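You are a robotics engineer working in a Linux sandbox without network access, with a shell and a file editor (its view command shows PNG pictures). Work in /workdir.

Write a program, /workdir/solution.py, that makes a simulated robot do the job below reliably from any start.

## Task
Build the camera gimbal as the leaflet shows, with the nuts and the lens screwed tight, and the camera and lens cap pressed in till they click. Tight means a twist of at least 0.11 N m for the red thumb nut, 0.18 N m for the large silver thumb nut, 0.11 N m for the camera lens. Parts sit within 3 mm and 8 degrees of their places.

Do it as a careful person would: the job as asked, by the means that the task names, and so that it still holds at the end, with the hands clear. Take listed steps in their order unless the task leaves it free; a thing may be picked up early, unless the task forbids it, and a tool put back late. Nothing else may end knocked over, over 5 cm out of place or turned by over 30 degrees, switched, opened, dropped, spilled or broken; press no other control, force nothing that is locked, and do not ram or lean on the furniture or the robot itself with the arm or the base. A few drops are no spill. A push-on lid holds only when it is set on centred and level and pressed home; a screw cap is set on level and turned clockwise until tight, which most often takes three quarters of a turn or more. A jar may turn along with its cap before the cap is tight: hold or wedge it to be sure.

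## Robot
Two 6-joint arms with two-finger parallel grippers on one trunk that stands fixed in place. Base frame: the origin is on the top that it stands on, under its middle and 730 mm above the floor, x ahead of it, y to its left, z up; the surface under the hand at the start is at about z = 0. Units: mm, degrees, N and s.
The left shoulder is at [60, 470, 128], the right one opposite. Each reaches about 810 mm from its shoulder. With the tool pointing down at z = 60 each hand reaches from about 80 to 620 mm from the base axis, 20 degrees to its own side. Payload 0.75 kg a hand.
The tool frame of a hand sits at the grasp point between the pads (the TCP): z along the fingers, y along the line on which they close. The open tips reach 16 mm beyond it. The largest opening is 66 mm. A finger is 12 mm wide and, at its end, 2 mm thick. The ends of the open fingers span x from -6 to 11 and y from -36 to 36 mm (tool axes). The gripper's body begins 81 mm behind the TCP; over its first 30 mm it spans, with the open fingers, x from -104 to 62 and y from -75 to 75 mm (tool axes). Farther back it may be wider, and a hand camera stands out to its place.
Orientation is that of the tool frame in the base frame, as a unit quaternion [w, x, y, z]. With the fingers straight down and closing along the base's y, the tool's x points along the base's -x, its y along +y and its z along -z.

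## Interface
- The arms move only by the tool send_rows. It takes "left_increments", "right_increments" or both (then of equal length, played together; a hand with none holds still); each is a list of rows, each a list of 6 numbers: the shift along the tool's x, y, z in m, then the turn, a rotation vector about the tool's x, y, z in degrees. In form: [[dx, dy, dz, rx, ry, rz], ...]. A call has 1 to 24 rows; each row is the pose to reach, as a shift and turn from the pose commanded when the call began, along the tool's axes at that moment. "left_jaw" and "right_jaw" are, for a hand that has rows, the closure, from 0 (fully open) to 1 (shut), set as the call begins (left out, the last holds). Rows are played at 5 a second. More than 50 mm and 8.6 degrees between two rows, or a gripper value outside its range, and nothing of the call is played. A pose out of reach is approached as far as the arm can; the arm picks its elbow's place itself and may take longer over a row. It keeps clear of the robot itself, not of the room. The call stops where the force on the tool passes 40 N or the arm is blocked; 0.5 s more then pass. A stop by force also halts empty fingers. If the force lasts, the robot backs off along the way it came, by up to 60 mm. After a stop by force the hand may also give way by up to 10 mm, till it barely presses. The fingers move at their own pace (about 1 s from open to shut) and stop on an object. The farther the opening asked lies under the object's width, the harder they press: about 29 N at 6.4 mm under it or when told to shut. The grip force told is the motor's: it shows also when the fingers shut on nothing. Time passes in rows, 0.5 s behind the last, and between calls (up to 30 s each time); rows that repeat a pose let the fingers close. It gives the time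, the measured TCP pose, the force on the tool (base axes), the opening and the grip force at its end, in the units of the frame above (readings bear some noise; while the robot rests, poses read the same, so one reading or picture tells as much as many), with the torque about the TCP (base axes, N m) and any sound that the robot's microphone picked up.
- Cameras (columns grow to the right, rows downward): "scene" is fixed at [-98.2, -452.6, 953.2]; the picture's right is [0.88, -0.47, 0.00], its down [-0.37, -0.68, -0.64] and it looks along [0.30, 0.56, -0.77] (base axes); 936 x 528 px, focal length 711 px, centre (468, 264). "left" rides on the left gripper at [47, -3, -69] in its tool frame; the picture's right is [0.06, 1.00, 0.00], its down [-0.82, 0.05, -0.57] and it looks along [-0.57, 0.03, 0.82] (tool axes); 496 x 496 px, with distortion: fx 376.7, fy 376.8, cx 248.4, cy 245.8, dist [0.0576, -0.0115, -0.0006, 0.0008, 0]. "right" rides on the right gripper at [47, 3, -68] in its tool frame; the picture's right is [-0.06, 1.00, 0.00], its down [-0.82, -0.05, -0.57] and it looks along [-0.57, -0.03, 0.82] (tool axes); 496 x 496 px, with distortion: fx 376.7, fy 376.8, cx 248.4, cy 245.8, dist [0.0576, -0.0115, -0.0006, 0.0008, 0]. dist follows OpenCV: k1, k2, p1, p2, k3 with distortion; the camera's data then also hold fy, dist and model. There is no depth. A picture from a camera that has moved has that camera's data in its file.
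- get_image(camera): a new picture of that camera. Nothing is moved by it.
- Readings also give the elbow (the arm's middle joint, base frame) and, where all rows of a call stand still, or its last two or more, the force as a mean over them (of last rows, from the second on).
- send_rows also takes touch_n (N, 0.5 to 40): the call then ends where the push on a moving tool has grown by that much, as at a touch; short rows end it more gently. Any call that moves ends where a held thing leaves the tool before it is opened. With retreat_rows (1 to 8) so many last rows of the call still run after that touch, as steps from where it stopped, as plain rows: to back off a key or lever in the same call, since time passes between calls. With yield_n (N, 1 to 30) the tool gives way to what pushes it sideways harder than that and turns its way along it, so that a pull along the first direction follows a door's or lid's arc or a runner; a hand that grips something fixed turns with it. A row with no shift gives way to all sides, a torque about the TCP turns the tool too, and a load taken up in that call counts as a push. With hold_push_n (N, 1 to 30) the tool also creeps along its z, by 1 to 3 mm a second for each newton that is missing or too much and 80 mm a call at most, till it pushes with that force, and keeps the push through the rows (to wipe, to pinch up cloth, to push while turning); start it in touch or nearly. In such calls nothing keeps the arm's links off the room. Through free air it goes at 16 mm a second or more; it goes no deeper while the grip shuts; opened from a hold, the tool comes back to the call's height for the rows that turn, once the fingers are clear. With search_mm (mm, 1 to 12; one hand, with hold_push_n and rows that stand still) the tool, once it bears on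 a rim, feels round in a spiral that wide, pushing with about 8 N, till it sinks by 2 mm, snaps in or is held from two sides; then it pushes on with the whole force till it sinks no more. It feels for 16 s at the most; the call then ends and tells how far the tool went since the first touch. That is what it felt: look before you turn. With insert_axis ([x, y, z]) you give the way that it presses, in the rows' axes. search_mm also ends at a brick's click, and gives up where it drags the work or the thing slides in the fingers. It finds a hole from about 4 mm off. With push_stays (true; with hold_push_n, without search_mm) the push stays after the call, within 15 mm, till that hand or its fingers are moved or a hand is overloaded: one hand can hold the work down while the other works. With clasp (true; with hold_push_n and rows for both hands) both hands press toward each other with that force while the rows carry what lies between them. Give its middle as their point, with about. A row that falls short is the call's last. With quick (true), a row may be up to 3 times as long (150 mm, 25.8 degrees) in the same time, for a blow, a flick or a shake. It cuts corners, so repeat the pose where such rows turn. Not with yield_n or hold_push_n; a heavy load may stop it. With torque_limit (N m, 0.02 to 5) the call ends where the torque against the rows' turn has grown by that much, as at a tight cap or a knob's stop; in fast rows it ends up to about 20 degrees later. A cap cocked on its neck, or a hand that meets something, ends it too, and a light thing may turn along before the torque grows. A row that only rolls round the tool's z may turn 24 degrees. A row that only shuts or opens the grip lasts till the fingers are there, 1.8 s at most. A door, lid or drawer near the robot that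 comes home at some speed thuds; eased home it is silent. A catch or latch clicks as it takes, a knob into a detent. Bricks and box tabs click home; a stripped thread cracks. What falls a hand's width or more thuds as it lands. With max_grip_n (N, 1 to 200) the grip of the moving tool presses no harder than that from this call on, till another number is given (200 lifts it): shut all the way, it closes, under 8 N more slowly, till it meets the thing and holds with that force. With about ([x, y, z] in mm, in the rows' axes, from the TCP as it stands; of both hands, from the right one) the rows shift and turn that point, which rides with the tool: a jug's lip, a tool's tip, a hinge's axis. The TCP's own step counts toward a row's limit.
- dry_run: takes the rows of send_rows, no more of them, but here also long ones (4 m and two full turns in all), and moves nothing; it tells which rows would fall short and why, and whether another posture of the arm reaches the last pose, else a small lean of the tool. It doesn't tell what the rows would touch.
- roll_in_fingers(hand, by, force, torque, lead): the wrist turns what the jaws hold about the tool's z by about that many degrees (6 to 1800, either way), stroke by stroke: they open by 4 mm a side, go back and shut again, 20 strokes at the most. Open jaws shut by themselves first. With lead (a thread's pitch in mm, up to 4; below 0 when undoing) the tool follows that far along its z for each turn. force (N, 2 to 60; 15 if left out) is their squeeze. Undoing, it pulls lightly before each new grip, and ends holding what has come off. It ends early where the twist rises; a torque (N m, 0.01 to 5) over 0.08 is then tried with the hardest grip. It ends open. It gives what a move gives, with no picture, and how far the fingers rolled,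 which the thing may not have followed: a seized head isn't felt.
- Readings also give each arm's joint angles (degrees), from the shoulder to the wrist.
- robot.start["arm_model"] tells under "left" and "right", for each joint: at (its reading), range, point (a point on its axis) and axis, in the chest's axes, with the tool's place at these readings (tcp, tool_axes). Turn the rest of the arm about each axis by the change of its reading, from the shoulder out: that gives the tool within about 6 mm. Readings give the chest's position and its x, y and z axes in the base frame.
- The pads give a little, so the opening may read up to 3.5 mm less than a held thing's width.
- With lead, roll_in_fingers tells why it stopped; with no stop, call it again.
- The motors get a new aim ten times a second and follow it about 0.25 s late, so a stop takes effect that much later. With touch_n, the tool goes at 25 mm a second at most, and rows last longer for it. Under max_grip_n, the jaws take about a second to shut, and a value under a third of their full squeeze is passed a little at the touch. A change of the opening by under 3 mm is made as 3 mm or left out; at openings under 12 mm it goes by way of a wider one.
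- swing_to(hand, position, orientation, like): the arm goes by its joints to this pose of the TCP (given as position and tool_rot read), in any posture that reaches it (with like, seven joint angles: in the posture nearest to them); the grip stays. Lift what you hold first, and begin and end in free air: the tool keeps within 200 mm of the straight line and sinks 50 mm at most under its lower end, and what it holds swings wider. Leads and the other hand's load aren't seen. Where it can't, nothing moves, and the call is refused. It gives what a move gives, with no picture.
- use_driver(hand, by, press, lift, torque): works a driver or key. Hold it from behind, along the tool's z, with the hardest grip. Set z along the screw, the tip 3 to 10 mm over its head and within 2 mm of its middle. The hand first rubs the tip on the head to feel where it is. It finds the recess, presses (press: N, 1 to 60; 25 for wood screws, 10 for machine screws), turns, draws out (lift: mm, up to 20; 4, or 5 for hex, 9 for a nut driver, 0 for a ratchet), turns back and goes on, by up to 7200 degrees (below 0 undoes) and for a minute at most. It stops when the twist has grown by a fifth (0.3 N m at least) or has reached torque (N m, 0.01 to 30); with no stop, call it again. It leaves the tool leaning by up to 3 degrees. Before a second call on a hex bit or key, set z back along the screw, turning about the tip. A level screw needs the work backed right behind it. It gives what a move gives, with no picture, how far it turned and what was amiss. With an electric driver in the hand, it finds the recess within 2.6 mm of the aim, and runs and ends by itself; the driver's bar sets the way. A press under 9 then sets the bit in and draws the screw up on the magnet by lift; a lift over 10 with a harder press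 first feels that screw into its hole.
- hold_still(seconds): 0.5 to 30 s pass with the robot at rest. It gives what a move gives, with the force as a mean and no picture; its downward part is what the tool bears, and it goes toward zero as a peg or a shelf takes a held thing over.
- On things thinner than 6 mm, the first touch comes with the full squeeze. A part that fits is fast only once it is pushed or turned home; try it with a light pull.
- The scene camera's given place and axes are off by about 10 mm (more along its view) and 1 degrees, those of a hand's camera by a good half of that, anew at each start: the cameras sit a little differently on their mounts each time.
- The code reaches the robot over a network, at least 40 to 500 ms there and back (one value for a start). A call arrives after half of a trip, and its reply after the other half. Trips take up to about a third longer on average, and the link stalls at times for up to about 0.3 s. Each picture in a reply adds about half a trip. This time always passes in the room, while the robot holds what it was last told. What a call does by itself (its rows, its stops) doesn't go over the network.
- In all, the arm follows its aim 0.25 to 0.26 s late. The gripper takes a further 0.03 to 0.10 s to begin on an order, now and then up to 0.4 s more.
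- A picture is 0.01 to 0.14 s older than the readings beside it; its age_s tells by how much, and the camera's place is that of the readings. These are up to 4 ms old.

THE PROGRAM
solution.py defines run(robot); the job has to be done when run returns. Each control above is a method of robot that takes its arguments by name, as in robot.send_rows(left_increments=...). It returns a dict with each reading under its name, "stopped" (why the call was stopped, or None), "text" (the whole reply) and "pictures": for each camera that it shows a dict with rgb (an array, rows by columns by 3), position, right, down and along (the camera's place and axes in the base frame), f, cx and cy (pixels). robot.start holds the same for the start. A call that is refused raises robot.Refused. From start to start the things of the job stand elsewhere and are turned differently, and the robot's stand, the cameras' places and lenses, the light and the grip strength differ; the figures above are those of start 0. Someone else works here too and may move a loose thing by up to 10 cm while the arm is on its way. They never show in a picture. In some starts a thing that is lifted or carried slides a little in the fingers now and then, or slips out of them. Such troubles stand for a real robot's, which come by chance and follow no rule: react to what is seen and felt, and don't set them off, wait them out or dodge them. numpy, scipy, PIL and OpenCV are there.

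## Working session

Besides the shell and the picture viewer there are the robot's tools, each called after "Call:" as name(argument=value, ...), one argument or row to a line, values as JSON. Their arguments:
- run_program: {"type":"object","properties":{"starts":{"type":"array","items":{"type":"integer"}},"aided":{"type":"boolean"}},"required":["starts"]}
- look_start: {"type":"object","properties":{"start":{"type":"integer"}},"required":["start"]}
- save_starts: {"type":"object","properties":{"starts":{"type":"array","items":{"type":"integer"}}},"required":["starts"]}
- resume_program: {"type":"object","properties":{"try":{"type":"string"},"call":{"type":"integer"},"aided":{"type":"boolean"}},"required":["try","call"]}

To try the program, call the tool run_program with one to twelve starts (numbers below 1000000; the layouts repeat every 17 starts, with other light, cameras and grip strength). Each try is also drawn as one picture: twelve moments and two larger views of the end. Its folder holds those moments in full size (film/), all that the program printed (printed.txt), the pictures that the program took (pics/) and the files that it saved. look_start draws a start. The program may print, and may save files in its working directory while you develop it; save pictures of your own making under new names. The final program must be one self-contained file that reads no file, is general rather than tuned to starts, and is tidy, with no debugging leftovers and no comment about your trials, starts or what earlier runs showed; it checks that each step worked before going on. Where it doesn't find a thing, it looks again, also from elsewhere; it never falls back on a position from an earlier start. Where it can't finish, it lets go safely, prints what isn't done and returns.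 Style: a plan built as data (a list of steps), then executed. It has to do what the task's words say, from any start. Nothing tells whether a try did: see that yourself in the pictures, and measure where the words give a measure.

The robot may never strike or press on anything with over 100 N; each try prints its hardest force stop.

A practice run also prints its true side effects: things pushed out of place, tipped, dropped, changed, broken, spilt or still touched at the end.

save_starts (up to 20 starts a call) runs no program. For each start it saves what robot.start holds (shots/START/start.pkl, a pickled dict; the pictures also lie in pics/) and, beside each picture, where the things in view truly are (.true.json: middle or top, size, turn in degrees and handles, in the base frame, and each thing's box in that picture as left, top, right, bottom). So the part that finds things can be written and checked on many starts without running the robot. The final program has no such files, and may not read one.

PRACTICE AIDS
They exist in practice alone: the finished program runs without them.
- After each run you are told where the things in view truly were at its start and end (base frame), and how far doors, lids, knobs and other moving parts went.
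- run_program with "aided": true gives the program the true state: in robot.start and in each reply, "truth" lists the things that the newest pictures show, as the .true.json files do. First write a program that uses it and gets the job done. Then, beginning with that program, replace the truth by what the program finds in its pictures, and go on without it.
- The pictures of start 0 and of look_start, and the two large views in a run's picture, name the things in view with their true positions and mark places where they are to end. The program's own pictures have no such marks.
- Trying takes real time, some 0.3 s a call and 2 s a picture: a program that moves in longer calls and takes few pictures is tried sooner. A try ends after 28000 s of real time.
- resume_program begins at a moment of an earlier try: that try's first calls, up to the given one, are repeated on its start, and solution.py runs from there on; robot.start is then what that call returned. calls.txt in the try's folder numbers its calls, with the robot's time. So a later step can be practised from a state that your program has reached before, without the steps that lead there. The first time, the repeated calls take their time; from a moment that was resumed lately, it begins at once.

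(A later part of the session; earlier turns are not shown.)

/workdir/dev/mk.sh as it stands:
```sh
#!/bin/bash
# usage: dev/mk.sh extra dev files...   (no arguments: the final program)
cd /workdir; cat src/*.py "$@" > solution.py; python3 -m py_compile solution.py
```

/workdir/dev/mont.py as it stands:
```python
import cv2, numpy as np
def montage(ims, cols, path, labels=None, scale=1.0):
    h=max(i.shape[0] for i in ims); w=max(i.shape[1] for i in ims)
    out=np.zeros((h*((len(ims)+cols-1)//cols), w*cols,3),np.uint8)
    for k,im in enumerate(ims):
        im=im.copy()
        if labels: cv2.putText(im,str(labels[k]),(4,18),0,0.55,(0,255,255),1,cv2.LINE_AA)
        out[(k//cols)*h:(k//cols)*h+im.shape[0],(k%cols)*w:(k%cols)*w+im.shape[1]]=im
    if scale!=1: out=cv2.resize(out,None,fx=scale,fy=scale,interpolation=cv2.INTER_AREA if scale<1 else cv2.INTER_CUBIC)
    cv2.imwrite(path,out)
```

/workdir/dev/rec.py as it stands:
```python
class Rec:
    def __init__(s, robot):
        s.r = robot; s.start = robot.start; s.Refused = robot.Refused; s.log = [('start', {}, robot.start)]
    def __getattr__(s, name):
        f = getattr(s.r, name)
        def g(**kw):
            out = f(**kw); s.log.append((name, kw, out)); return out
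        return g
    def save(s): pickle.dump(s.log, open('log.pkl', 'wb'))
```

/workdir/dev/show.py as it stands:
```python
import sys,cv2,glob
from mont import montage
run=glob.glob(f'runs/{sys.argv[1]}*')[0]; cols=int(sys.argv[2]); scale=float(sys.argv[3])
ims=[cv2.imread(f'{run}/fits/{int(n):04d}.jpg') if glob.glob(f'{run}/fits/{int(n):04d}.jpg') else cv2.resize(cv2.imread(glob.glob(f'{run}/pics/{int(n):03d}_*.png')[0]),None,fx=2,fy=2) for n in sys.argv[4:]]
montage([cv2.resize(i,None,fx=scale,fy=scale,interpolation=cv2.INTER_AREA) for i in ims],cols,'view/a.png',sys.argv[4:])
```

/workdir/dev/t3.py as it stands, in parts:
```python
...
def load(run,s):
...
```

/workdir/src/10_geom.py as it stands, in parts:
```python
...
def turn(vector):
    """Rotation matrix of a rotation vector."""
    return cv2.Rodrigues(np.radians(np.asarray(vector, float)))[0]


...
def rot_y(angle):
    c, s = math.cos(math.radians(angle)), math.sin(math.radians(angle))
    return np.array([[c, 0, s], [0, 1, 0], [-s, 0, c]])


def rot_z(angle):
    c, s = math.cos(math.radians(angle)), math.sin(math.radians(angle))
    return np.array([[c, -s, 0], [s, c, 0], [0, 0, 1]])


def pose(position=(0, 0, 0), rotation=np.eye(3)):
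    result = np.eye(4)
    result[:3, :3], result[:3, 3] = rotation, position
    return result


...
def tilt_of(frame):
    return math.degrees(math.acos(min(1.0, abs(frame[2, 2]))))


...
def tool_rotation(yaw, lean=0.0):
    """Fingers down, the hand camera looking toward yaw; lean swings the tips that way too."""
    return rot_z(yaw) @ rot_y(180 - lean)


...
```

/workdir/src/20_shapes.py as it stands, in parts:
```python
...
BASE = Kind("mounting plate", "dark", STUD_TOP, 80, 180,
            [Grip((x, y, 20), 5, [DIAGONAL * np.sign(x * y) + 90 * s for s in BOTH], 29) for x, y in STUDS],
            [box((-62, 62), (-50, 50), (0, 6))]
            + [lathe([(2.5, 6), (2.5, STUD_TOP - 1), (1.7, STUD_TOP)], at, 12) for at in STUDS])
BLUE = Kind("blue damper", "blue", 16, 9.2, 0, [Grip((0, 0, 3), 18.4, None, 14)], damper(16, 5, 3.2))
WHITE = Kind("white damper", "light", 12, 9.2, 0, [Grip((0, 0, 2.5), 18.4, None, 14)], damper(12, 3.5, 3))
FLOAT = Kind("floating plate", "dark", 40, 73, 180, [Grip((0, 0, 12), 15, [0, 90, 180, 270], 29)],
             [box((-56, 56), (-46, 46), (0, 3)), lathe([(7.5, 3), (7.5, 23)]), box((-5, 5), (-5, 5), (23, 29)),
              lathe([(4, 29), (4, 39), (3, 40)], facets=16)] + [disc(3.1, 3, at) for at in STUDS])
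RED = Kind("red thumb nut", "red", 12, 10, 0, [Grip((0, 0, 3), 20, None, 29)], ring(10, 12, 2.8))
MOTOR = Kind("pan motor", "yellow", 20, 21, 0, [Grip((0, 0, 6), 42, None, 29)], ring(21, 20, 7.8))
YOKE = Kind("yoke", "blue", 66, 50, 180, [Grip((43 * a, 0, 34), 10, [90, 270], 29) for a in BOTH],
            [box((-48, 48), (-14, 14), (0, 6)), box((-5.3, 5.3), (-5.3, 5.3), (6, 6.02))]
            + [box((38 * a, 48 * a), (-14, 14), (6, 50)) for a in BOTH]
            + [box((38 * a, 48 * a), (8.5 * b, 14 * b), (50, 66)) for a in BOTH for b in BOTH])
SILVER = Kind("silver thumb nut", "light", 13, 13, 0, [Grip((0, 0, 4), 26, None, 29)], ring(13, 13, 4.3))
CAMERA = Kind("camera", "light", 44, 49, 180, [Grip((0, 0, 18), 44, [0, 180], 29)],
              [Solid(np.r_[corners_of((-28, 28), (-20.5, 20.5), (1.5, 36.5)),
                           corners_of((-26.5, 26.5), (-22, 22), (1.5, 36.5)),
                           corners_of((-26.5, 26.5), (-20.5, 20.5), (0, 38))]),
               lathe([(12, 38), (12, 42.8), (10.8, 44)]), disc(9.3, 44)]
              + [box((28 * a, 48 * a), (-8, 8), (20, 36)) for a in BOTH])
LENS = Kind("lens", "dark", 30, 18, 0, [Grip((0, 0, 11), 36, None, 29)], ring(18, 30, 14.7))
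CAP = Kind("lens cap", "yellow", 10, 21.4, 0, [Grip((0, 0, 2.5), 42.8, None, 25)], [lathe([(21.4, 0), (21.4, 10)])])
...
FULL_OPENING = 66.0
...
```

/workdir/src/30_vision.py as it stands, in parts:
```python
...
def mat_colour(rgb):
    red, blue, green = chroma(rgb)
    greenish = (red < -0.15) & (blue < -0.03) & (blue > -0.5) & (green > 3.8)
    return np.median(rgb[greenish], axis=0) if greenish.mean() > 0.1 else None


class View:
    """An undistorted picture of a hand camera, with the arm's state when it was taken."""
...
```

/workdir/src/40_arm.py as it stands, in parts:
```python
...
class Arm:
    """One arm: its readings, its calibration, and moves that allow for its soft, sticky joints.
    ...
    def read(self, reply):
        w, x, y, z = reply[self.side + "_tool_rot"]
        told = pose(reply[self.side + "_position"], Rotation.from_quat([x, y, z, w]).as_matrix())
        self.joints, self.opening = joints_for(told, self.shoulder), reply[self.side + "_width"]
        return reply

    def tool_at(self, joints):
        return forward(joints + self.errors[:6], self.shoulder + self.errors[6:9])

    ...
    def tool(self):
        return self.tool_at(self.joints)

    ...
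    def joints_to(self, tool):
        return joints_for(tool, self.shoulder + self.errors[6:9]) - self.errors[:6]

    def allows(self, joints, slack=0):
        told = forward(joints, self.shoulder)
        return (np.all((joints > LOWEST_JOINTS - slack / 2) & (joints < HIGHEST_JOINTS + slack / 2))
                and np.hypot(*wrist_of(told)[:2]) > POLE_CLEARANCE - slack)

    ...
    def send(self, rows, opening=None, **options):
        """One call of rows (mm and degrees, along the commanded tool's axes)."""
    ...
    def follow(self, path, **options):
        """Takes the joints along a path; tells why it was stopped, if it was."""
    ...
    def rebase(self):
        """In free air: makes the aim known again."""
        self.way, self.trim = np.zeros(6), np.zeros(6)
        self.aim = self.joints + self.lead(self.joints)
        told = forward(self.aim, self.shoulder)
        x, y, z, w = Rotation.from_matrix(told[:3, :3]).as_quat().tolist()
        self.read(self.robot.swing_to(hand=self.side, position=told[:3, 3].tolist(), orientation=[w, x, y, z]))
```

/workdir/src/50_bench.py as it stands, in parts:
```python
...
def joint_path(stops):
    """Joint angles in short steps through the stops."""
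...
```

View /workdir/view/a.png

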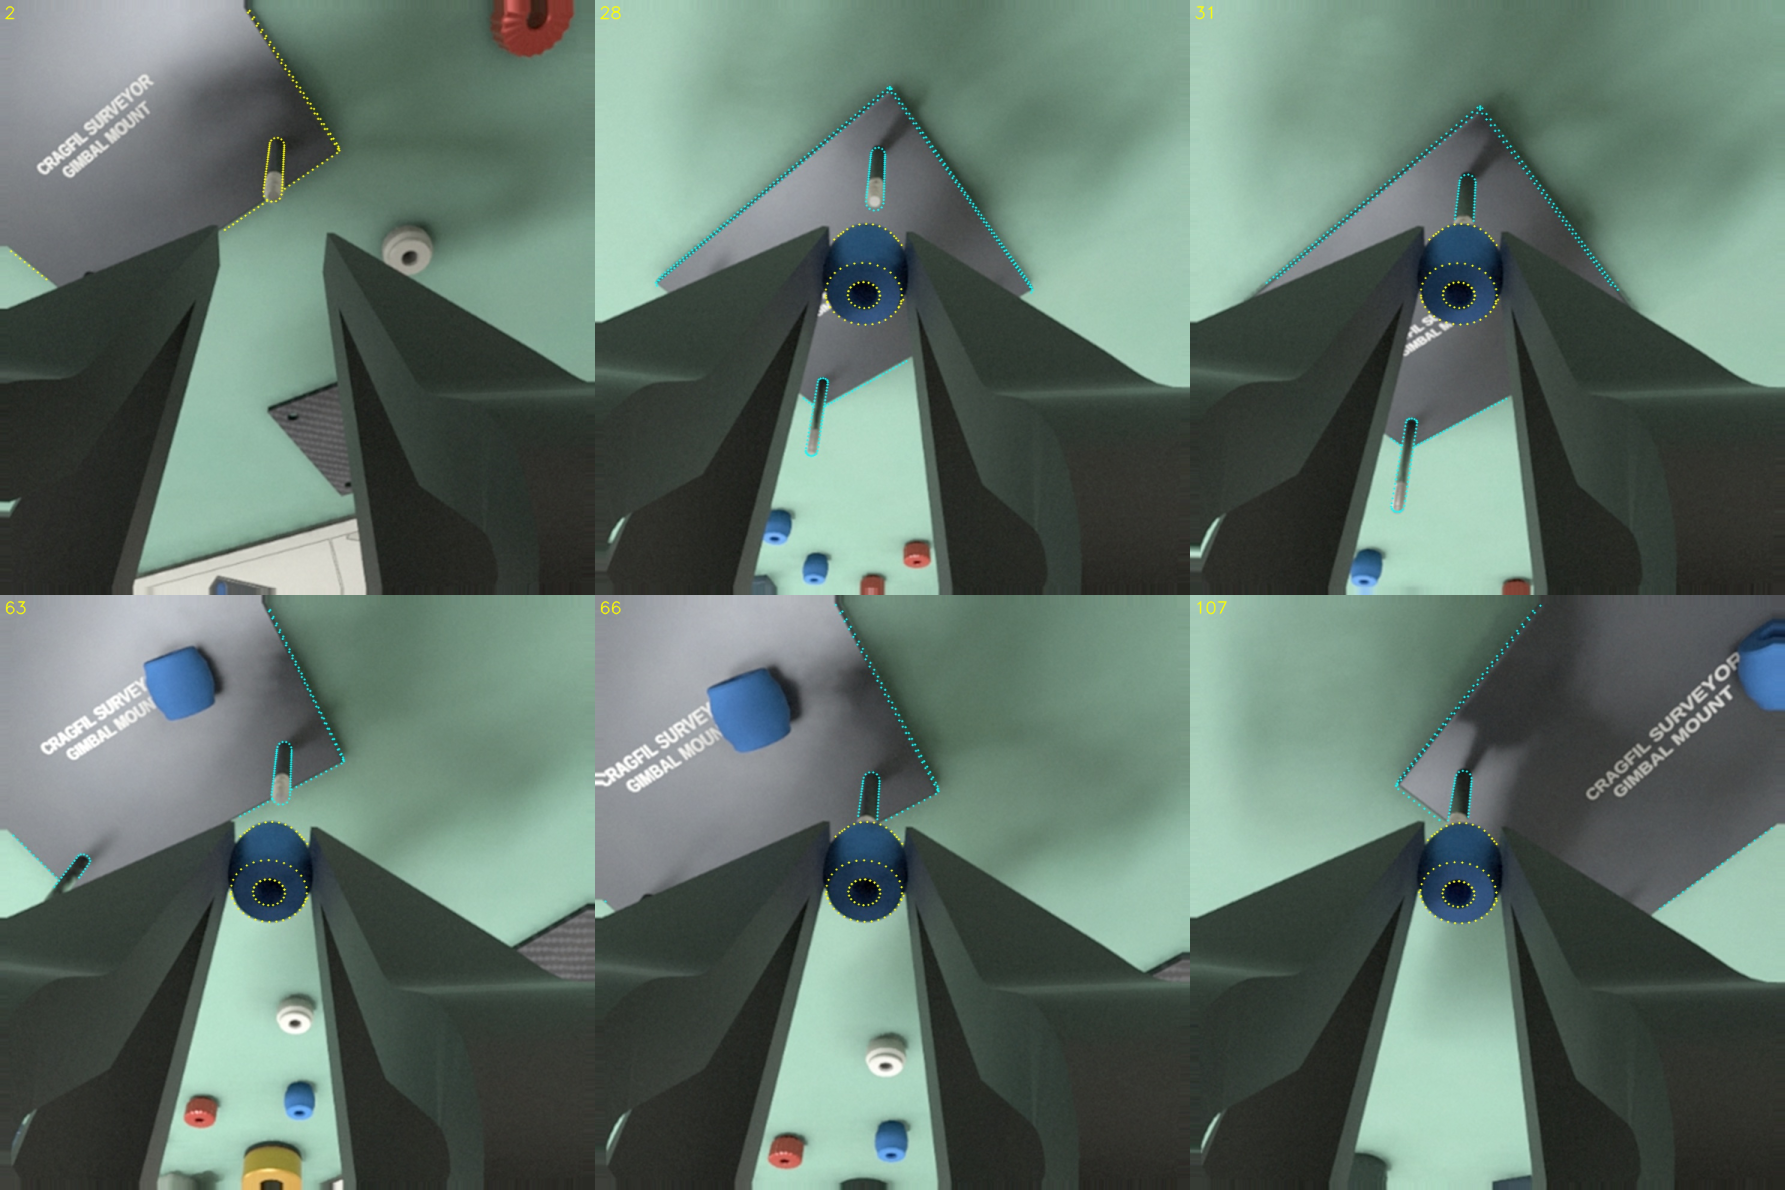

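```bash
cd /workdir
cat > src/60_survey.py <<'EOF'


# ---------------------------------------------------------------- finding the parts

# The hand's distance, inward direction and height from the shoulder's foot; its roll, lean and bank.
SURVEY = [(290, 0, 210, 0, -12, 0), (330, 28, 210, 0, -12, 0), (200, 35, 210, 0, -12, 0),
          (230, 65, 210, 0, -12, 0), (390, 48, 210, 0, -12, 0), (350, 68, 210, 0, -12, 0),
          (470, 62, 200, -40, 0, 0), (460, 60, 200, 70, 0, 0), (430, 55, 200, 150, 15, 0),
          (390, 40, 190, 90, 0, 15), (340, 55, 130, 20, -15, -15), (330, 45, 130, -60, 10, 15),
          (380, 30, 190, -90, 0, -15), (380, 40, 200, -150, 20, 0), (320, 15, 130, -30, 10, 0)]
PARK = (290, 0, 210, 0, 0, 0)


def station(arm, distance, inward, height, roll, lean, bank):
    heading = rot_z(-arm.sign * inward)
    rotation = heading @ turn((arm.sign * bank, 0, 0)) @ rot_y(-lean) @ tool_rotation(arm.sign * roll)
    return pose(arm.shoulder * [1, 1, 0] + heading @ [distance, 0, height], rotation)


def tour(arm, stations):
    """Visits stations high over the table, with open fingers; yields at each."""
    for place in stations:
        if not arm.follow(joint_path([arm.joints, arm.joints_to(station(arm, *place))]), opening=FULL_OPENING):
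            arm.send([np.zeros(6)] * 2)
            yield
EOF
cat > dev/e9.py <<'EOF'
def run(robot):
    robot=Rec(robot); arms=[Arm(robot,s) for s in('left','right')]
    for a in arms: list(tour(a,[PARK]))
    for a in arms:
        a.rebase()
        for _ in tour(a,SURVEY): robot.get_image(camera=a.side)
        list(tour(a,[PARK]))
    robot.save(); print([r['stopped'] for n,k,r in robot.log if r.get('stopped')])
EOF
python3 - <<'EOF'
import glob,pickle
exec(''.join(open(f).read() for f in sorted(glob.glob('src/*.py'))))
np.set_printoptions(suppress=True,precision=0,linewidth=200)
class R: pass
for s in range(17):
    r=R(); r.start=pickle.load(open(f'shots/{s}/start.pkl','rb')); arms=[Arm(r,k) for k in('left','right')]
    print(s,*[(a.tool[:3,3],round(tilt_of(a.tool)),round(a.joints[5])) for a in arms])
a=arms[0]; last=a.joints_to(station(a,*PARK))
for p in SURVEY+[PARK]:
    q=a.joints_to(station(a,*p)); P=joint_path([last,q]); last=q
    print(station(a,*p)[:3,3],q,all(a.allows(j) for j in P),round(min(a.tool_at(j)[2,3] for j in P)))
EOF
(echo "import pickle"; cat dev/rec.py) > dev/rec2.py; dev/mk.sh dev/rec2.py dev/e9.py
```

```text
0 (array([312., 486., 238.]), 0, 4) (array([ 396., -469.,  205.]), 0, 0)
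1 (array([360., 450., 305.]), 1, -4) (array([290.,  -3., 209.]), 1, 64)
2 (array([281., 216., 313.]), 0, -49) (array([288., -31., 230.]), 1, 62)
3 (array([408., 316., 249.]), 1, -24) (array([353., -23., 208.]), 1, 57)
4 (array([321., 269., 272.]), 1, -38) (array([343., -89., 210.]), 1, 53)
5 (array([314., 165., 247.]), 1, -50) (array([346., -77., 210.]), 1, 54)
6 (array([329., 131., 209.]), 1, -52) (array([ 382., -171.,  210.]), 1, 43)
7 (array([271., 229., 326.]), 0, -49) (array([290.,  -4., 209.]), 1, 64)
8 (array([340.,  97., 210.]), 1, -53) (array([ 326., -139.,  211.]), 1, 51)
9 (array([344., 457., 248.]), 0, -3) (array([ 396., -469.,  205.]), 0, 0)
10 (array([342., 418., 256.]), 1, -11) (array([288., -30., 232.]), 1, 62)
11 (array([369., 315., 286.]), 1, -27) (array([290.,   5., 208.]), 1, 64)
12 (array([309., 356., 274.]), 0, -25) (array([ 396., -470.,  205.]), 0, 0)
13 (array([278., 378., 278.]), 0, -23) (array([ 396., -469.,  205.]), 1, 0)
14 (array([342., 286., 273.]), 1, -33) (array([351., -48., 209.]), 1, 55)
15 (array([298., 440., 303.]), 0, -7) (array([ 396., -470.,  204.]), 1, 0)
16 (array([395., 368., 242.]), 1, -17) (array([349., -61., 209.]), 1, 55)
[350. 470. 210.] [  0.  -5. 100.   0.  97.   0.] True 210
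[351. 315. 210.] [-28.   2.  91.   0.  98.  -0.] True 210
[224. 355. 210.] [-35. -22. 117.   0.  98.  -0.] True 210
[157. 262. 210.] [-65. -16. 112.   0.  97.   0.] True 210
[321. 180. 210.] [-48.  14.  76.  -0. 102.  -0.] True 210
[191. 145. 210.] [-68.   6.  87.  -0.  99.   0.] True 210
[281.  55. 200.] [-62.  23.  64.  -0.  93.  40.] True 200
[290.  72. 200.] [-60.  20.  68.   0.  92. -70.] True 200
[307. 118. 200.] [ -55.    4.   92.    0.   69. -150.] True 200
[359. 219. 190.] [-48.   7.  90.  15.  85. -99.] True 190
[255. 191. 130.] [-48.  10.  99. -12.  88.  -9.] True 130
[293. 237. 130.] [-55.  -7. 119.  19.  61.  43.] True 123
[389. 280. 190.] [-22.   5.  92. -15.  85.  99.] True 134
[351. 226. 200.] [-40.  -8. 107.  -0.  61. 150.] True 190
[369. 387. 130.] [-15. -10. 121.  -0.  59.  30.] True 130
[350. 470. 210.] [  0. -13. 108.   0.  85.   0.] True 145
```

Call:
run_program(
  starts=[0,1,2,3,4,5,6,7,8],
  aided=true,
)

```text
start 0: the program ran to its end; ended at 162 s after 102 calls; force stops 0; side effects: none; picture: runs/012_start0/film.png
truly, at the start (base frame, mm): gimbal mounting plate middle [267.0, 248.0, 24.0], turned 96.0 degrees; tall blue damper middle [299.0, 5.0, 8.0], turned 125.0 degrees; short white damper middle [357.0, 322.0, 6.0], turned 93.0 degrees; tall blue damper middle [224.0, -6.0, 8.0], turned -95.0 degrees; short white damper middle [136.0, 360.0, 6.0], turned -109.0 degrees; tall blue damper middle [351.0, -31.0, 8.0], turned 71.0 degrees; short white damper middle [375.0, 134.0, 6.0], turned 172.0 degrees; tall blue damper middle [431.0, 83.0, 8.0], turned 125.0 degrees; short white damper middle [343.0, 415.0, 6.0], turned 126.0 degrees; floating plate middle [462.0, 280.0, 20.0], turned -90.0 degrees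; pan motor middle [479.0, 11.0, 10.0], turned -144.0 degrees; gimbal yoke middle [360.0, -121.0, 33.0], turned 138.0 degrees; red thumb nut middle [300.0, 379.0, 6.0], turned 64.0 degrees; red thumb nut middle [400.0, 28.0, 6.0], turned -59.0 degrees; red thumb nut middle [405.0, -35.0, 6.0], turned 101.0 degrees; red thumb nut middle [468.0, 411.0, 6.0], turned -3.0 degrees
truly, at the end (base frame, mm): gimbal mounting plate middle [267.0, 248.0, 24.0], turned 96.0 degrees; tall blue damper middle [299.0, 5.0, 8.0], turned 125.0 degrees; short white damper middle [357.0, 322.0, 6.0], turned 93.0 degrees; tall blue damper middle [224.0, -6.0, 8.0], turned -95.0 degrees; short white damper middle [136.0, 360.0, 6.0], turned -109.0 degrees; tall blue damper middle [351.0, -31.0, 8.0], turned 71.0 degrees; short white damper middle [375.0, 134.0, 6.0], turned 172.0 degrees; tall blue damper middle [431.0, 83.0, 8.0], turned 125.0 degrees; short white damper middle [343.0, 415.0, 6.0], turned 126.0 degrees; floating plate middle [462.0, 280.0, 20.0], turned -90.0 degrees; pan motor middle [479.0, 11.0, 10.0], turned -144.0 degrees; gimbal yoke middle [360.0, -121.0, 33.0], turned 138.0 degrees; red thumb nut middle [300.0, 379.0, 6.0], turned 64.0 degrees; red thumb nut middle [400.0, 28.0, 6.0], turned -59.0 degrees; red thumb nut middle [405.0, -35.0, 6.0], turned 101.0 degrees; red thumb nut middle [468.0, 411.0, 6.0], turned -3.0 degrees
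[]

start 1: the program ran to its end; ended at 173 s after 102 calls; force stops 0; side effects: none; picture: runs/012_start1/film.png
truly, at the start (base frame, mm): gimbal mounting plate middle [328.0, 62.0, 24.0], turned 13.0 degrees; tall blue damper middle [441.0, 152.0, 8.0], turned 139.0 degrees; short white damper middle [361.0, 154.0, 6.0], turned -96.0 degrees; tall blue damper middle [263.0, 195.0, 8.0], turned 4.0 degrees; short white damper middle [240.0, 321.0, 6.0], turned 174.0 degrees; tall blue damper middle [299.0, 289.0, 8.0], turned -147.0 degrees; short white damper middle [106.0, 218.0, 6.0], turned 13.0 degrees; tall blue damper middle [339.0, 383.0, 8.0], turned -157.0 degrees; short white damper middle [274.0, 395.0, 6.0], turned 126.0 degrees; floating plate middle [418.0, 267.0, 20.0], turned -85.0 degrees; pan motor middle [180.0, -293.0, 10.0], turned -89.0 degrees; gimbal yoke middle [235.0, -189.0, 33.0], turned -12.0 degrees; red thumb nut middle [212.0, 136.0, 6.0], turned 165.0 degrees; red thumb nut middle [220.0, -47.0, 6.0], turned -29.0 degrees; red thumb nut middle [150.0, 167.0, 6.0], turned -8.0 degrees; red thumb nut middle [214.0, 77.0, 6.0], turned 120.0 degrees
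truly, at the end (base frame, mm): gimbal mounting plate middle [328.0, 62.0, 24.0], turned 13.0 degrees; tall blue damper middle [441.0, 152.0, 8.0], turned 139.0 degrees; short white damper middle [361.0, 154.0, 6.0], turned -96.0 degrees; tall blue damper middle [263.0, 195.0, 8.0], turned 4.0 degrees; short white damper middle [240.0, 321.0, 6.0], turned 174.0 degrees; tall blue damper middle [299.0, 289.0, 8.0], turned -147.0 degrees; short white damper middle [106.0, 218.0, 6.0], turned 13.0 degrees; tall blue damper middle [339.0, 383.0, 8.0], turned -157.0 degrees; short white damper middle [274.0, 395.0, 6.0], turned 126.0 degrees; floating plate middle [418.0, 267.0, 20.0], turned -85.0 degrees; pan motor middle [180.0, -293.0, 10.0], turned -89.0 degrees; gimbal yoke middle [235.0, -189.0, 33.0], turned -12.0 degrees; red thumb nut middle [212.0, 136.0, 6.0], turned 165.0 degrees; red thumb nut middle [220.0, -47.0, 6.0], turned -29.0 degrees; red thumb nut middle [150.0, 167.0, 6.0], turned -8.0 degrees; red thumb nut middle [214.0, 77.0, 6.0], turned 120.0 degrees
[]

start 2: the program ran to its end; ended at 143 s after 102 calls; force stops 0; side effects: none; picture: runs/012_start2/film.png
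truly, at the start (base frame, mm): gimbal mounting plate middle [279.0, -20.0, 24.0], turned 140.0 degrees; tall blue damper middle [438.0, 136.0, 8.0], turned -17.0 degrees; short white damper middle [225.0, 280.0, 6.0], turned 76.0 degrees; tall blue damper middle [321.0, 200.0, 8.0], turned -145.0 degrees; short white damper middle [229.0, 230.0, 6.0], turned -54.0 degrees; tall blue damper middle [199.0, 342.0, 8.0], turned 150.0 degrees; short white damper middle [152.0, 159.0, 6.0], turned -164.0 degrees; tall blue damper middle [120.0, -43.0, 8.0], turned 146.0 degrees; short white damper middle [277.0, 264.0, 6.0], turned 49.0 degrees; floating plate middle [412.0, 230.0, 20.0], turned -90.0 degrees; pan motor middle [369.0, -161.0, 10.0], turned 167.0 degrees; gimbal yoke middle [139.0, -254.0, 33.0], turned 160.0 degrees; red thumb nut middle [114.0, 248.0, 6.0], turned 34.0 degrees; red thumb nut middle [299.0, 313.0, 6.0], turned -94.0 degrees; red thumb nut middle [502.0, 312.0, 6.0], turned 95.0 degrees; red thumb nut middle [302.0, 421.0, 6.0], turned -18.0 degrees
truly, at the end (base frame, mm): gimbal mounting plate middle [279.0, -20.0, 24.0], turned 140.0 degrees; tall blue damper middle [438.0, 136.0, 8.0], turned -17.0 degrees; short white damper middle [225.0, 280.0, 6.0], turned 76.0 degrees; tall blue damper middle [321.0, 200.0, 8.0], turned -145.0 degrees; short white damper middle [229.0, 230.0, 6.0], turned -54.0 degrees; tall blue damper middle [199.0, 342.0, 8.0], turned 150.0 degrees; short white damper middle [152.0, 159.0, 6.0], turned -164.0 degrees; tall blue damper middle [120.0, -43.0, 8.0], turned 146.0 degrees; short white damper middle [277.0, 264.0, 6.0], turned 49.0 degrees; floating plate middle [412.0, 230.0, 20.0], turned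 -90.0 degrees; pan motor middle [369.0, -161.0, 10.0], turned 167.0 degrees; gimbal yoke middle [139.0, -254.0, 33.0], turned 160.0 degrees; red thumb nut middle [114.0, 248.0, 6.0], turned 34.0 degrees; red thumb nut middle [299.0, 313.0, 6.0], turned -94.0 degrees; red thumb nut middle [502.0, 312.0, 6.0], turned 95.0 degrees; red thumb nut middle [302.0, 421.0, 6.0], turned -18.0 degrees
[]

start 3: the program ran to its end; ended at 160 s after 102 calls; force stops 0; side effects: none; picture: runs/012_start3/film.png
truly, at the start (base frame, mm): gimbal mounting plate middle [350.0, 18.0, 24.0], turned -94.0 degrees; tall blue damper middle [494.0, -9.0, 8.0], turned 154.0 degrees; short white damper middle [163.0, 270.0, 6.0], turned 40.0 degrees; tall blue damper middle [320.0, -128.0, 8.0], turned -109.0 degrees; short white damper middle [484.0, 379.0, 6.0], turned 56.0 degrees; tall blue damper middle [223.0, 129.0, 8.0], turned 108.0 degrees; short white damper middle [303.0, 235.0, 6.0], turned -93.0 degrees; tall blue damper middle [401.0, 148.0, 8.0], turned -64.0 degrees; short white damper middle [83.0, 245.0, 6.0], turned 153.0 degrees; floating plate middle [466.0, 242.0, 20.0], turned -94.0 degrees; pan motor middle [247.0, 69.0, 10.0], turned 104.0 degrees; gimbal yoke middle [205.0, -160.0, 33.0], turned -17.0 degrees; red thumb nut middle [436.0, 110.0, 6.0], turned -94.0 degrees; red thumb nut middle [451.0, -24.0, 6.0], turned 93.0 degrees; red thumb nut middle [261.0, 216.0, 6.0], turned -164.0 degrees; red thumb nut middle [368.0, 218.0, 6.0], turned 166.0 degrees
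truly, at the end (base frame, mm): gimbal mounting plate middle [350.0, 18.0, 24.0], turned -94.0 degrees; tall blue damper middle [494.0, -9.0, 8.0], turned 154.0 degrees; short white damper middle [163.0, 270.0, 6.0], turned 40.0 degrees; tall blue damper middle [320.0, -128.0, 8.0], turned -109.0 degrees; short white damper middle [484.0, 379.0, 6.0], turned 56.0 degrees; tall blue damper middle [223.0, 129.0, 8.0], turned 108.0 degrees; short white damper middle [303.0, 235.0, 6.0], turned -93.0 degrees; tall blue damper middle [401.0, 148.0, 8.0], turned -64.0 degrees; short white damper middle [83.0, 245.0, 6.0], turned 153.0 degrees; floating plate middle [466.0, 242.0, 20.0], turned -94.0 degrees; pan motor middle [247.0, 69.0, 10.0], turned 104.0 degrees; gimbal yoke middle [205.0, -160.0, 33.0], turned -17.0 degrees; red thumb nut middle [436.0, 110.0, 6.0], turned -94.0 degrees; red thumb nut middle [451.0, -24.0, 6.0], turned 93.0 degrees; red thumb nut middle [261.0, 216.0, 6.0], turned -164.0 degrees; red thumb nut middle [368.0, 218.0, 6.0], turned 166.0 degrees
[]

start 4: the program ran to its end; ended at 154 s after 102 calls; force stops 0; side effects: none; picture: runs/012_start4/film.png
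truly, at the start (base frame, mm): gimbal mounting plate middle [377.0, -33.0, 24.0], turned 89.0 degrees; tall blue damper middle [218.0, 42.0, 8.0], turned 66.0 degrees; short white damper middle [440.0, 173.0, 6.0], turned -178.0 degrees; tall blue damper middle [286.0, -12.0, 8.0], turned -134.0 degrees; short white damper middle [157.0, 53.0, 6.0], turned 142.0 degrees; tall blue damper middle [280.0, 386.0, 8.0], turned -144.0 degrees; short white damper middle [251.0, 119.0, 6.0], turned -149.0 degrees; tall blue damper middle [132.0, 277.0, 8.0], turned 129.0 degrees; short white damper middle [392.0, 283.0, 6.0], turned -42.0 degrees; floating plate middle [351.0, 139.0, 20.0], turned 96.0 degrees; pan motor middle [76.0, -220.0, 10.0], turned -173.0 degrees; gimbal yoke middle [212.0, -134.0, 33.0], turned -48.0 degrees; red thumb nut middle [275.0, 432.0, 6.0], turned -136.0 degrees; red thumb nut middle [262.0, 321.0, 6.0], turned -106.0 degrees; red thumb nut middle [202.0, 305.0, 6.0], turned -141.0 degrees; red thumb nut middle [186.0, 197.0, 6.0], turned 30.0 degrees
truly, at the end (base frame, mm): gimbal mounting plate middle [377.0, -33.0, 24.0], turned 89.0 degrees; tall blue damper middle [218.0, 42.0, 8.0], turned 66.0 degrees; short white damper middle [440.0, 173.0, 6.0], turned -178.0 degrees; tall blue damper middle [286.0, -12.0, 8.0], turned -134.0 degrees; short white damper middle [157.0, 53.0, 6.0], turned 142.0 degrees; tall blue damper middle [280.0, 386.0, 8.0], turned -144.0 degrees; short white damper middle [251.0, 119.0, 6.0], turned -149.0 degrees; tall blue damper middle [132.0, 277.0, 8.0], turned 129.0 degrees; short white damper middle [392.0, 283.0, 6.0], turned -42.0 degrees; floating plate middle [351.0, 139.0, 20.0], turned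 96.0 degrees; pan motor middle [76.0, -220.0, 10.0], turned -173.0 degrees; gimbal yoke middle [212.0, -134.0, 33.0], turned -48.0 degrees; red thumb nut middle [275.0, 432.0, 6.0], turned -136.0 degrees; red thumb nut middle [262.0, 321.0, 6.0], turned -106.0 degrees; red thumb nut middle [202.0, 305.0, 6.0], turned -141.0 degrees; red thumb nut middle [186.0, 197.0, 6.0], turned 30.0 degrees
[]

start 5: the program ran to its end; ended at 141 s after 102 calls; force stops 0; side effects: none; picture: runs/012_start5/film.png
truly, at the start (base frame, mm): gimbal mounting plate middle [257.0, 59.0, 24.0], turned 63.0 degrees; tall blue damper middle [384.0, 151.0, 8.0], turned 122.0 degrees; short white damper middle [259.0, -100.0, 6.0], turned -175.0 degrees; tall blue damper middle [135.0, -33.0, 8.0], turned -17.0 degrees; short white damper middle [435.0, -7.0, 6.0], turned 161.0 degrees; tall blue damper middle [151.0, 141.0, 8.0], turned 125.0 degrees; short white damper middle [153.0, 335.0, 6.0], turned -170.0 degrees; tall blue damper middle [78.0, 103.0, 8.0], turned -72.0 degrees; short white damper middle [198.0, 210.0, 6.0], turned -34.0 degrees; floating plate middle [364.0, 364.0, 20.0], turned 51.0 degrees; pan motor middle [237.0, -198.0, 10.0], turned -2.0 degrees; gimbal yoke middle [519.0, -304.0, 33.0], turned -38.0 degrees; red thumb nut middle [410.0, 106.0, 6.0], turned -107.0 degrees; red thumb nut middle [287.0, 187.0, 6.0], turned 99.0 degrees; red thumb nut middle [208.0, 421.0, 6.0], turned 147.0 degrees; red thumb nut middle [133.0, 212.0, 6.0], turned 55.0 degrees
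truly, at the end (base frame, mm): gimbal mounting plate middle [257.0, 59.0, 24.0], turned 63.0 degrees; tall blue damper middle [384.0, 151.0, 8.0], turned 122.0 degrees; short white damper middle [259.0, -100.0, 6.0], turned -175.0 degrees; tall blue damper middle [135.0, -33.0, 8.0], turned -17.0 degrees; short white damper middle [435.0, -7.0, 6.0], turned 161.0 degrees; tall blue damper middle [151.0, 141.0, 8.0], turned 125.0 degrees; short white damper middle [153.0, 335.0, 6.0], turned -170.0 degrees; tall blue damper middle [78.0, 103.0, 8.0], turned -72.0 degrees; short white damper middle [198.0, 210.0, 6.0], turned -34.0 degrees; floating plate middle [364.0, 364.0, 20.0], turned 51.0 degrees; pan motor middle [237.0, -198.0, 10.0], turned -2.0 degrees; gimbal yoke middle [519.0, -304.0, 33.0], turned -38.0 degrees; red thumb nut middle [410.0, 106.0, 6.0], turned -107.0 degrees; red thumb nut middle [287.0, 187.0, 6.0], turned 99.0 degrees; red thumb nut middle [208.0, 421.0, 6.0], turned 147.0 degrees; red thumb nut middle [133.0, 212.0, 6.0], turned 55.0 degrees
[]

start 6: the program ran to its end; ended at 138 s after 102 calls; force stops 0; side effects: none; picture: runs/012_start6/film.png
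truly, at the start (base frame, mm): gimbal mounting plate middle [365.0, 16.0, 24.0], turned -86.0 degrees; tall blue damper middle [132.0, 154.0, 8.0], turned 87.0 degrees; short white damper middle [250.0, -103.0, 6.0], turned -174.0 degrees; tall blue damper middle [454.0, 306.0, 8.0], turned 151.0 degrees; short white damper middle [357.0, -115.0, 6.0], turned -112.0 degrees; tall blue damper middle [306.0, 333.0, 8.0], turned -5.0 degrees; short white damper middle [165.0, 251.0, 6.0], turned 175.0 degrees; tall blue damper middle [286.0, 377.0, 8.0], turned 94.0 degrees; short white damper middle [299.0, 156.0, 6.0], turned 136.0 degrees; floating plate middle [404.0, 163.0, 20.0], turned -23.0 degrees; pan motor middle [455.0, -185.0, 10.0], turned 86.0 degrees; gimbal yoke middle [72.0, -137.0, 33.0], turned -167.0 degrees; red thumb nut middle [238.0, -7.0, 6.0], turned 172.0 degrees; red thumb nut middle [407.0, -110.0, 6.0], turned -76.0 degrees; red thumb nut middle [248.0, 284.0, 6.0], turned -163.0 degrees; red thumb nut middle [291.0, 239.0, 6.0], turned 69.0 degrees
truly, at the end (base frame, mm): gimbal mounting plate middle [365.0, 16.0, 24.0], turned -86.0 degrees; tall blue damper middle [132.0, 154.0, 8.0], turned 87.0 degrees; short white damper middle [250.0, -103.0, 6.0], turned -174.0 degrees; tall blue damper middle [454.0, 306.0, 8.0], turned 151.0 degrees; short white damper middle [357.0, -115.0, 6.0], turned -112.0 degrees; tall blue damper middle [306.0, 333.0, 8.0], turned -5.0 degrees; short white damper middle [165.0, 251.0, 6.0], turned 175.0 degrees; tall blue damper middle [286.0, 377.0, 8.0], turned 94.0 degrees; short white damper middle [299.0, 156.0, 6.0], turned 136.0 degrees; floating plate middle [404.0, 163.0, 20.0], turned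 -23.0 degrees; pan motor middle [455.0, -185.0, 10.0], turned 86.0 degrees; gimbal yoke middle [72.0, -137.0, 33.0], turned -167.0 degrees; red thumb nut middle [238.0, -7.0, 6.0], turned 172.0 degrees; red thumb nut middle [407.0, -110.0, 6.0], turned -76.0 degrees; red thumb nut middle [248.0, 284.0, 6.0], turned -163.0 degrees; red thumb nut middle [291.0, 239.0, 6.0], turned 69.0 degrees
[]

start 7: the program ran to its end; ended at 140 s after 102 calls; force stops 0; side effects: none; picture: runs/012_start7/film.png
truly, at the start (base frame, mm): gimbal mounting plate middle [327.0, -53.0, 24.0], turned 141.0 degrees; tall blue damper middle [131.0, -138.0, 8.0], turned 156.0 degrees; short white damper middle [186.0, -57.0, 6.0], turned -101.0 degrees; tall blue damper middle [306.0, 222.0, 8.0], turned -102.0 degrees; short white damper middle [159.0, 21.0, 6.0], turned -18.0 degrees; tall blue damper middle [135.0, 120.0, 8.0], turned -76.0 degrees; short white damper middle [308.0, 125.0, 6.0], turned 131.0 degrees; tall blue damper middle [138.0, 338.0, 8.0], turned 15.0 degrees; short white damper middle [229.0, 185.0, 6.0], turned -175.0 degrees; floating plate middle [416.0, 229.0, 20.0], turned -87.0 degrees; pan motor middle [133.0, -214.0, 10.0], turned 50.0 degrees; gimbal yoke middle [301.0, -374.0, 33.0], turned -89.0 degrees; red thumb nut middle [188.0, 369.0, 6.0], turned 83.0 degrees; red thumb nut middle [257.0, 335.0, 6.0], turned -153.0 degrees; red thumb nut middle [115.0, 193.0, 6.0], turned 71.0 degrees; red thumb nut middle [340.0, 77.0, 6.0], turned 23.0 degrees
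truly, at the end (base frame, mm): gimbal mounting plate middle [327.0, -53.0, 24.0], turned 141.0 degrees; tall blue damper middle [131.0, -138.0, 8.0], turned 156.0 degrees; short white damper middle [186.0, -57.0, 6.0], turned -101.0 degrees; tall blue damper middle [306.0, 222.0, 8.0], turned -102.0 degrees; short white damper middle [159.0, 21.0, 6.0], turned -18.0 degrees; tall blue damper middle [135.0, 120.0, 8.0], turned -76.0 degrees; short white damper middle [308.0, 125.0, 6.0], turned 131.0 degrees; tall blue damper middle [138.0, 338.0, 8.0], turned 15.0 degrees; short white damper middle [229.0, 185.0, 6.0], turned -175.0 degrees; floating plate middle [416.0, 229.0, 20.0], turned -87.0 degrees; pan motor middle [133.0, -214.0, 10.0], turned 50.0 degrees; gimbal yoke middle [301.0, -374.0, 33.0], turned -89.0 degrees; red thumb nut middle [188.0, 369.0, 6.0], turned 83.0 degrees; red thumb nut middle [257.0, 335.0, 6.0], turned -153.0 degrees; red thumb nut middle [115.0, 193.0, 6.0], turned 71.0 degrees; red thumb nut middle [340.0, 77.0, 6.0], turned 23.0 degrees
[]

start 8: the program ran to its end; ended at 162 s after 102 calls; force stops 0; side effects: none; picture: runs/012_start8/film.png
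truly, at the start (base frame, mm): gimbal mounting plate middle [268.0, -150.0, 24.0], turned -104.0 degrees; tall blue damper middle [463.0, -48.0, 8.0], turned -143.0 degrees; short white damper middle [383.0, 221.0, 6.0], turned -29.0 degrees; tall blue damper middle [534.0, 275.0, 8.0], turned -172.0 degrees; short white damper middle [280.0, 18.0, 6.0], turned -157.0 degrees; tall blue damper middle [304.0, -23.0, 8.0], turned 82.0 degrees; short white damper middle [218.0, 17.0, 6.0], turned 78.0 degrees; tall blue damper middle [389.0, 269.0, 8.0], turned 162.0 degrees; short white damper middle [411.0, 359.0, 6.0], turned -33.0 degrees; floating plate middle [462.0, 230.0, 20.0], turned -90.0 degrees; pan motor middle [382.0, -7.0, 10.0], turned -125.0 degrees; gimbal yoke middle [411.0, -150.0, 33.0], turned -64.0 degrees; red thumb nut middle [115.0, -20.0, 6.0], turned 133.0 degrees; red thumb nut middle [294.0, 181.0, 6.0], turned 147.0 degrees; red thumb nut middle [290.0, 124.0, 6.0], turned 82.0 degrees; red thumb nut middle [268.0, 248.0, 6.0], turned 53.0 degrees
truly, at the end (base frame, mm): gimbal mounting plate middle [268.0, -150.0, 24.0], turned -104.0 degrees; tall blue damper middle [463.0, -48.0, 8.0], turned -143.0 degrees; short white damper middle [383.0, 221.0, 6.0], turned -29.0 degrees; tall blue damper middle [534.0, 275.0, 8.0], turned -172.0 degrees; short white damper middle [280.0, 18.0, 6.0], turned -157.0 degrees; tall blue damper middle [304.0, -23.0, 8.0], turned 82.0 degrees; short white damper middle [218.0, 17.0, 6.0], turned 78.0 degrees; tall blue damper middle [389.0, 269.0, 8.0], turned 162.0 degrees; short white damper middle [411.0, 359.0, 6.0], turned -33.0 degrees; floating plate middle [462.0, 230.0, 20.0], turned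 -90.0 degrees; pan motor middle [382.0, -7.0, 10.0], turned -125.0 degrees; gimbal yoke middle [411.0, -150.0, 33.0], turned -64.0 degrees; red thumb nut middle [115.0, -20.0, 6.0], turned 133.0 degrees; red thumb nut middle [294.0, 181.0, 6.0], turned 147.0 degrees; red thumb nut middle [290.0, 124.0, 6.0], turned 82.0 degrees; red thumb nut middle [268.0, 248.0, 6.0], turned 53.0 degrees
[]
```

```bash
cd /workdir && cat > dev/replay.py <<'EOF'
import glob,pickle,sys,time,json
exec(''.join(open(f).read() for f in sorted(glob.glob('src/*.py'))))
from mont import montage
np.set_printoptions(suppress=True,precision=2,linewidth=220)
NAMES={'mounting':BASE,'blue':BLUE,'white':WHITE,'floating':FLOAT,'motor':MOTOR,'yoke':YOKE,'red':RED,'silver':SILVER,'cap':CAP,'camera lens':LENS,'camera':CAMERA}
def kind_of(name):
    for n,k in NAMES.items():
        if n in name: return k
class R: pass
def load(path):
    log=pickle.load(open(path,'rb')); r=R(); r.start=log[0][2]; arms={k:Arm(r,k) for k in('left','right')}; views=[]; truth={}
    for n,kw,out in log:
        for t in out.get('truth') or []: truth[(t['name'],*t['centre'])]=t
        if n=='get_image':
            a=arms[kw['camera']]; pic=out['pictures'][a.side]
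            if a.mat is None: a.mat=mat_colour(pic['rgb'])
            views.append(View(a,pic))
        else:
            for a in arms.values(): a.read(out)
    return list(arms.values()),views,list(truth.values())
EOF
cat > dev/t14.py <<'EOF'
exec(open('dev/replay.py').read())
arms,views,truth=load('runs/012_start4/log.pkl')
print([(t['name'],t['size']) for t in truth if not any(k in t['name'] for k in('damper','red th'))])
montage([v.rgb[:,:,::-1] for v in views],8,'view/a.png',list(range(30)),scale=.45)
EOF
python3 dev/t14.py
```

```text
[('gimbal mounting plate', [124.0, 100.0, 47.0]), ('floating plate', [112.0, 92.0, 40.0]), ('pan motor', [42.0, 41.0, 20.0]), ('gimbal yoke', [96.0, 28.0, 66.0])]
```

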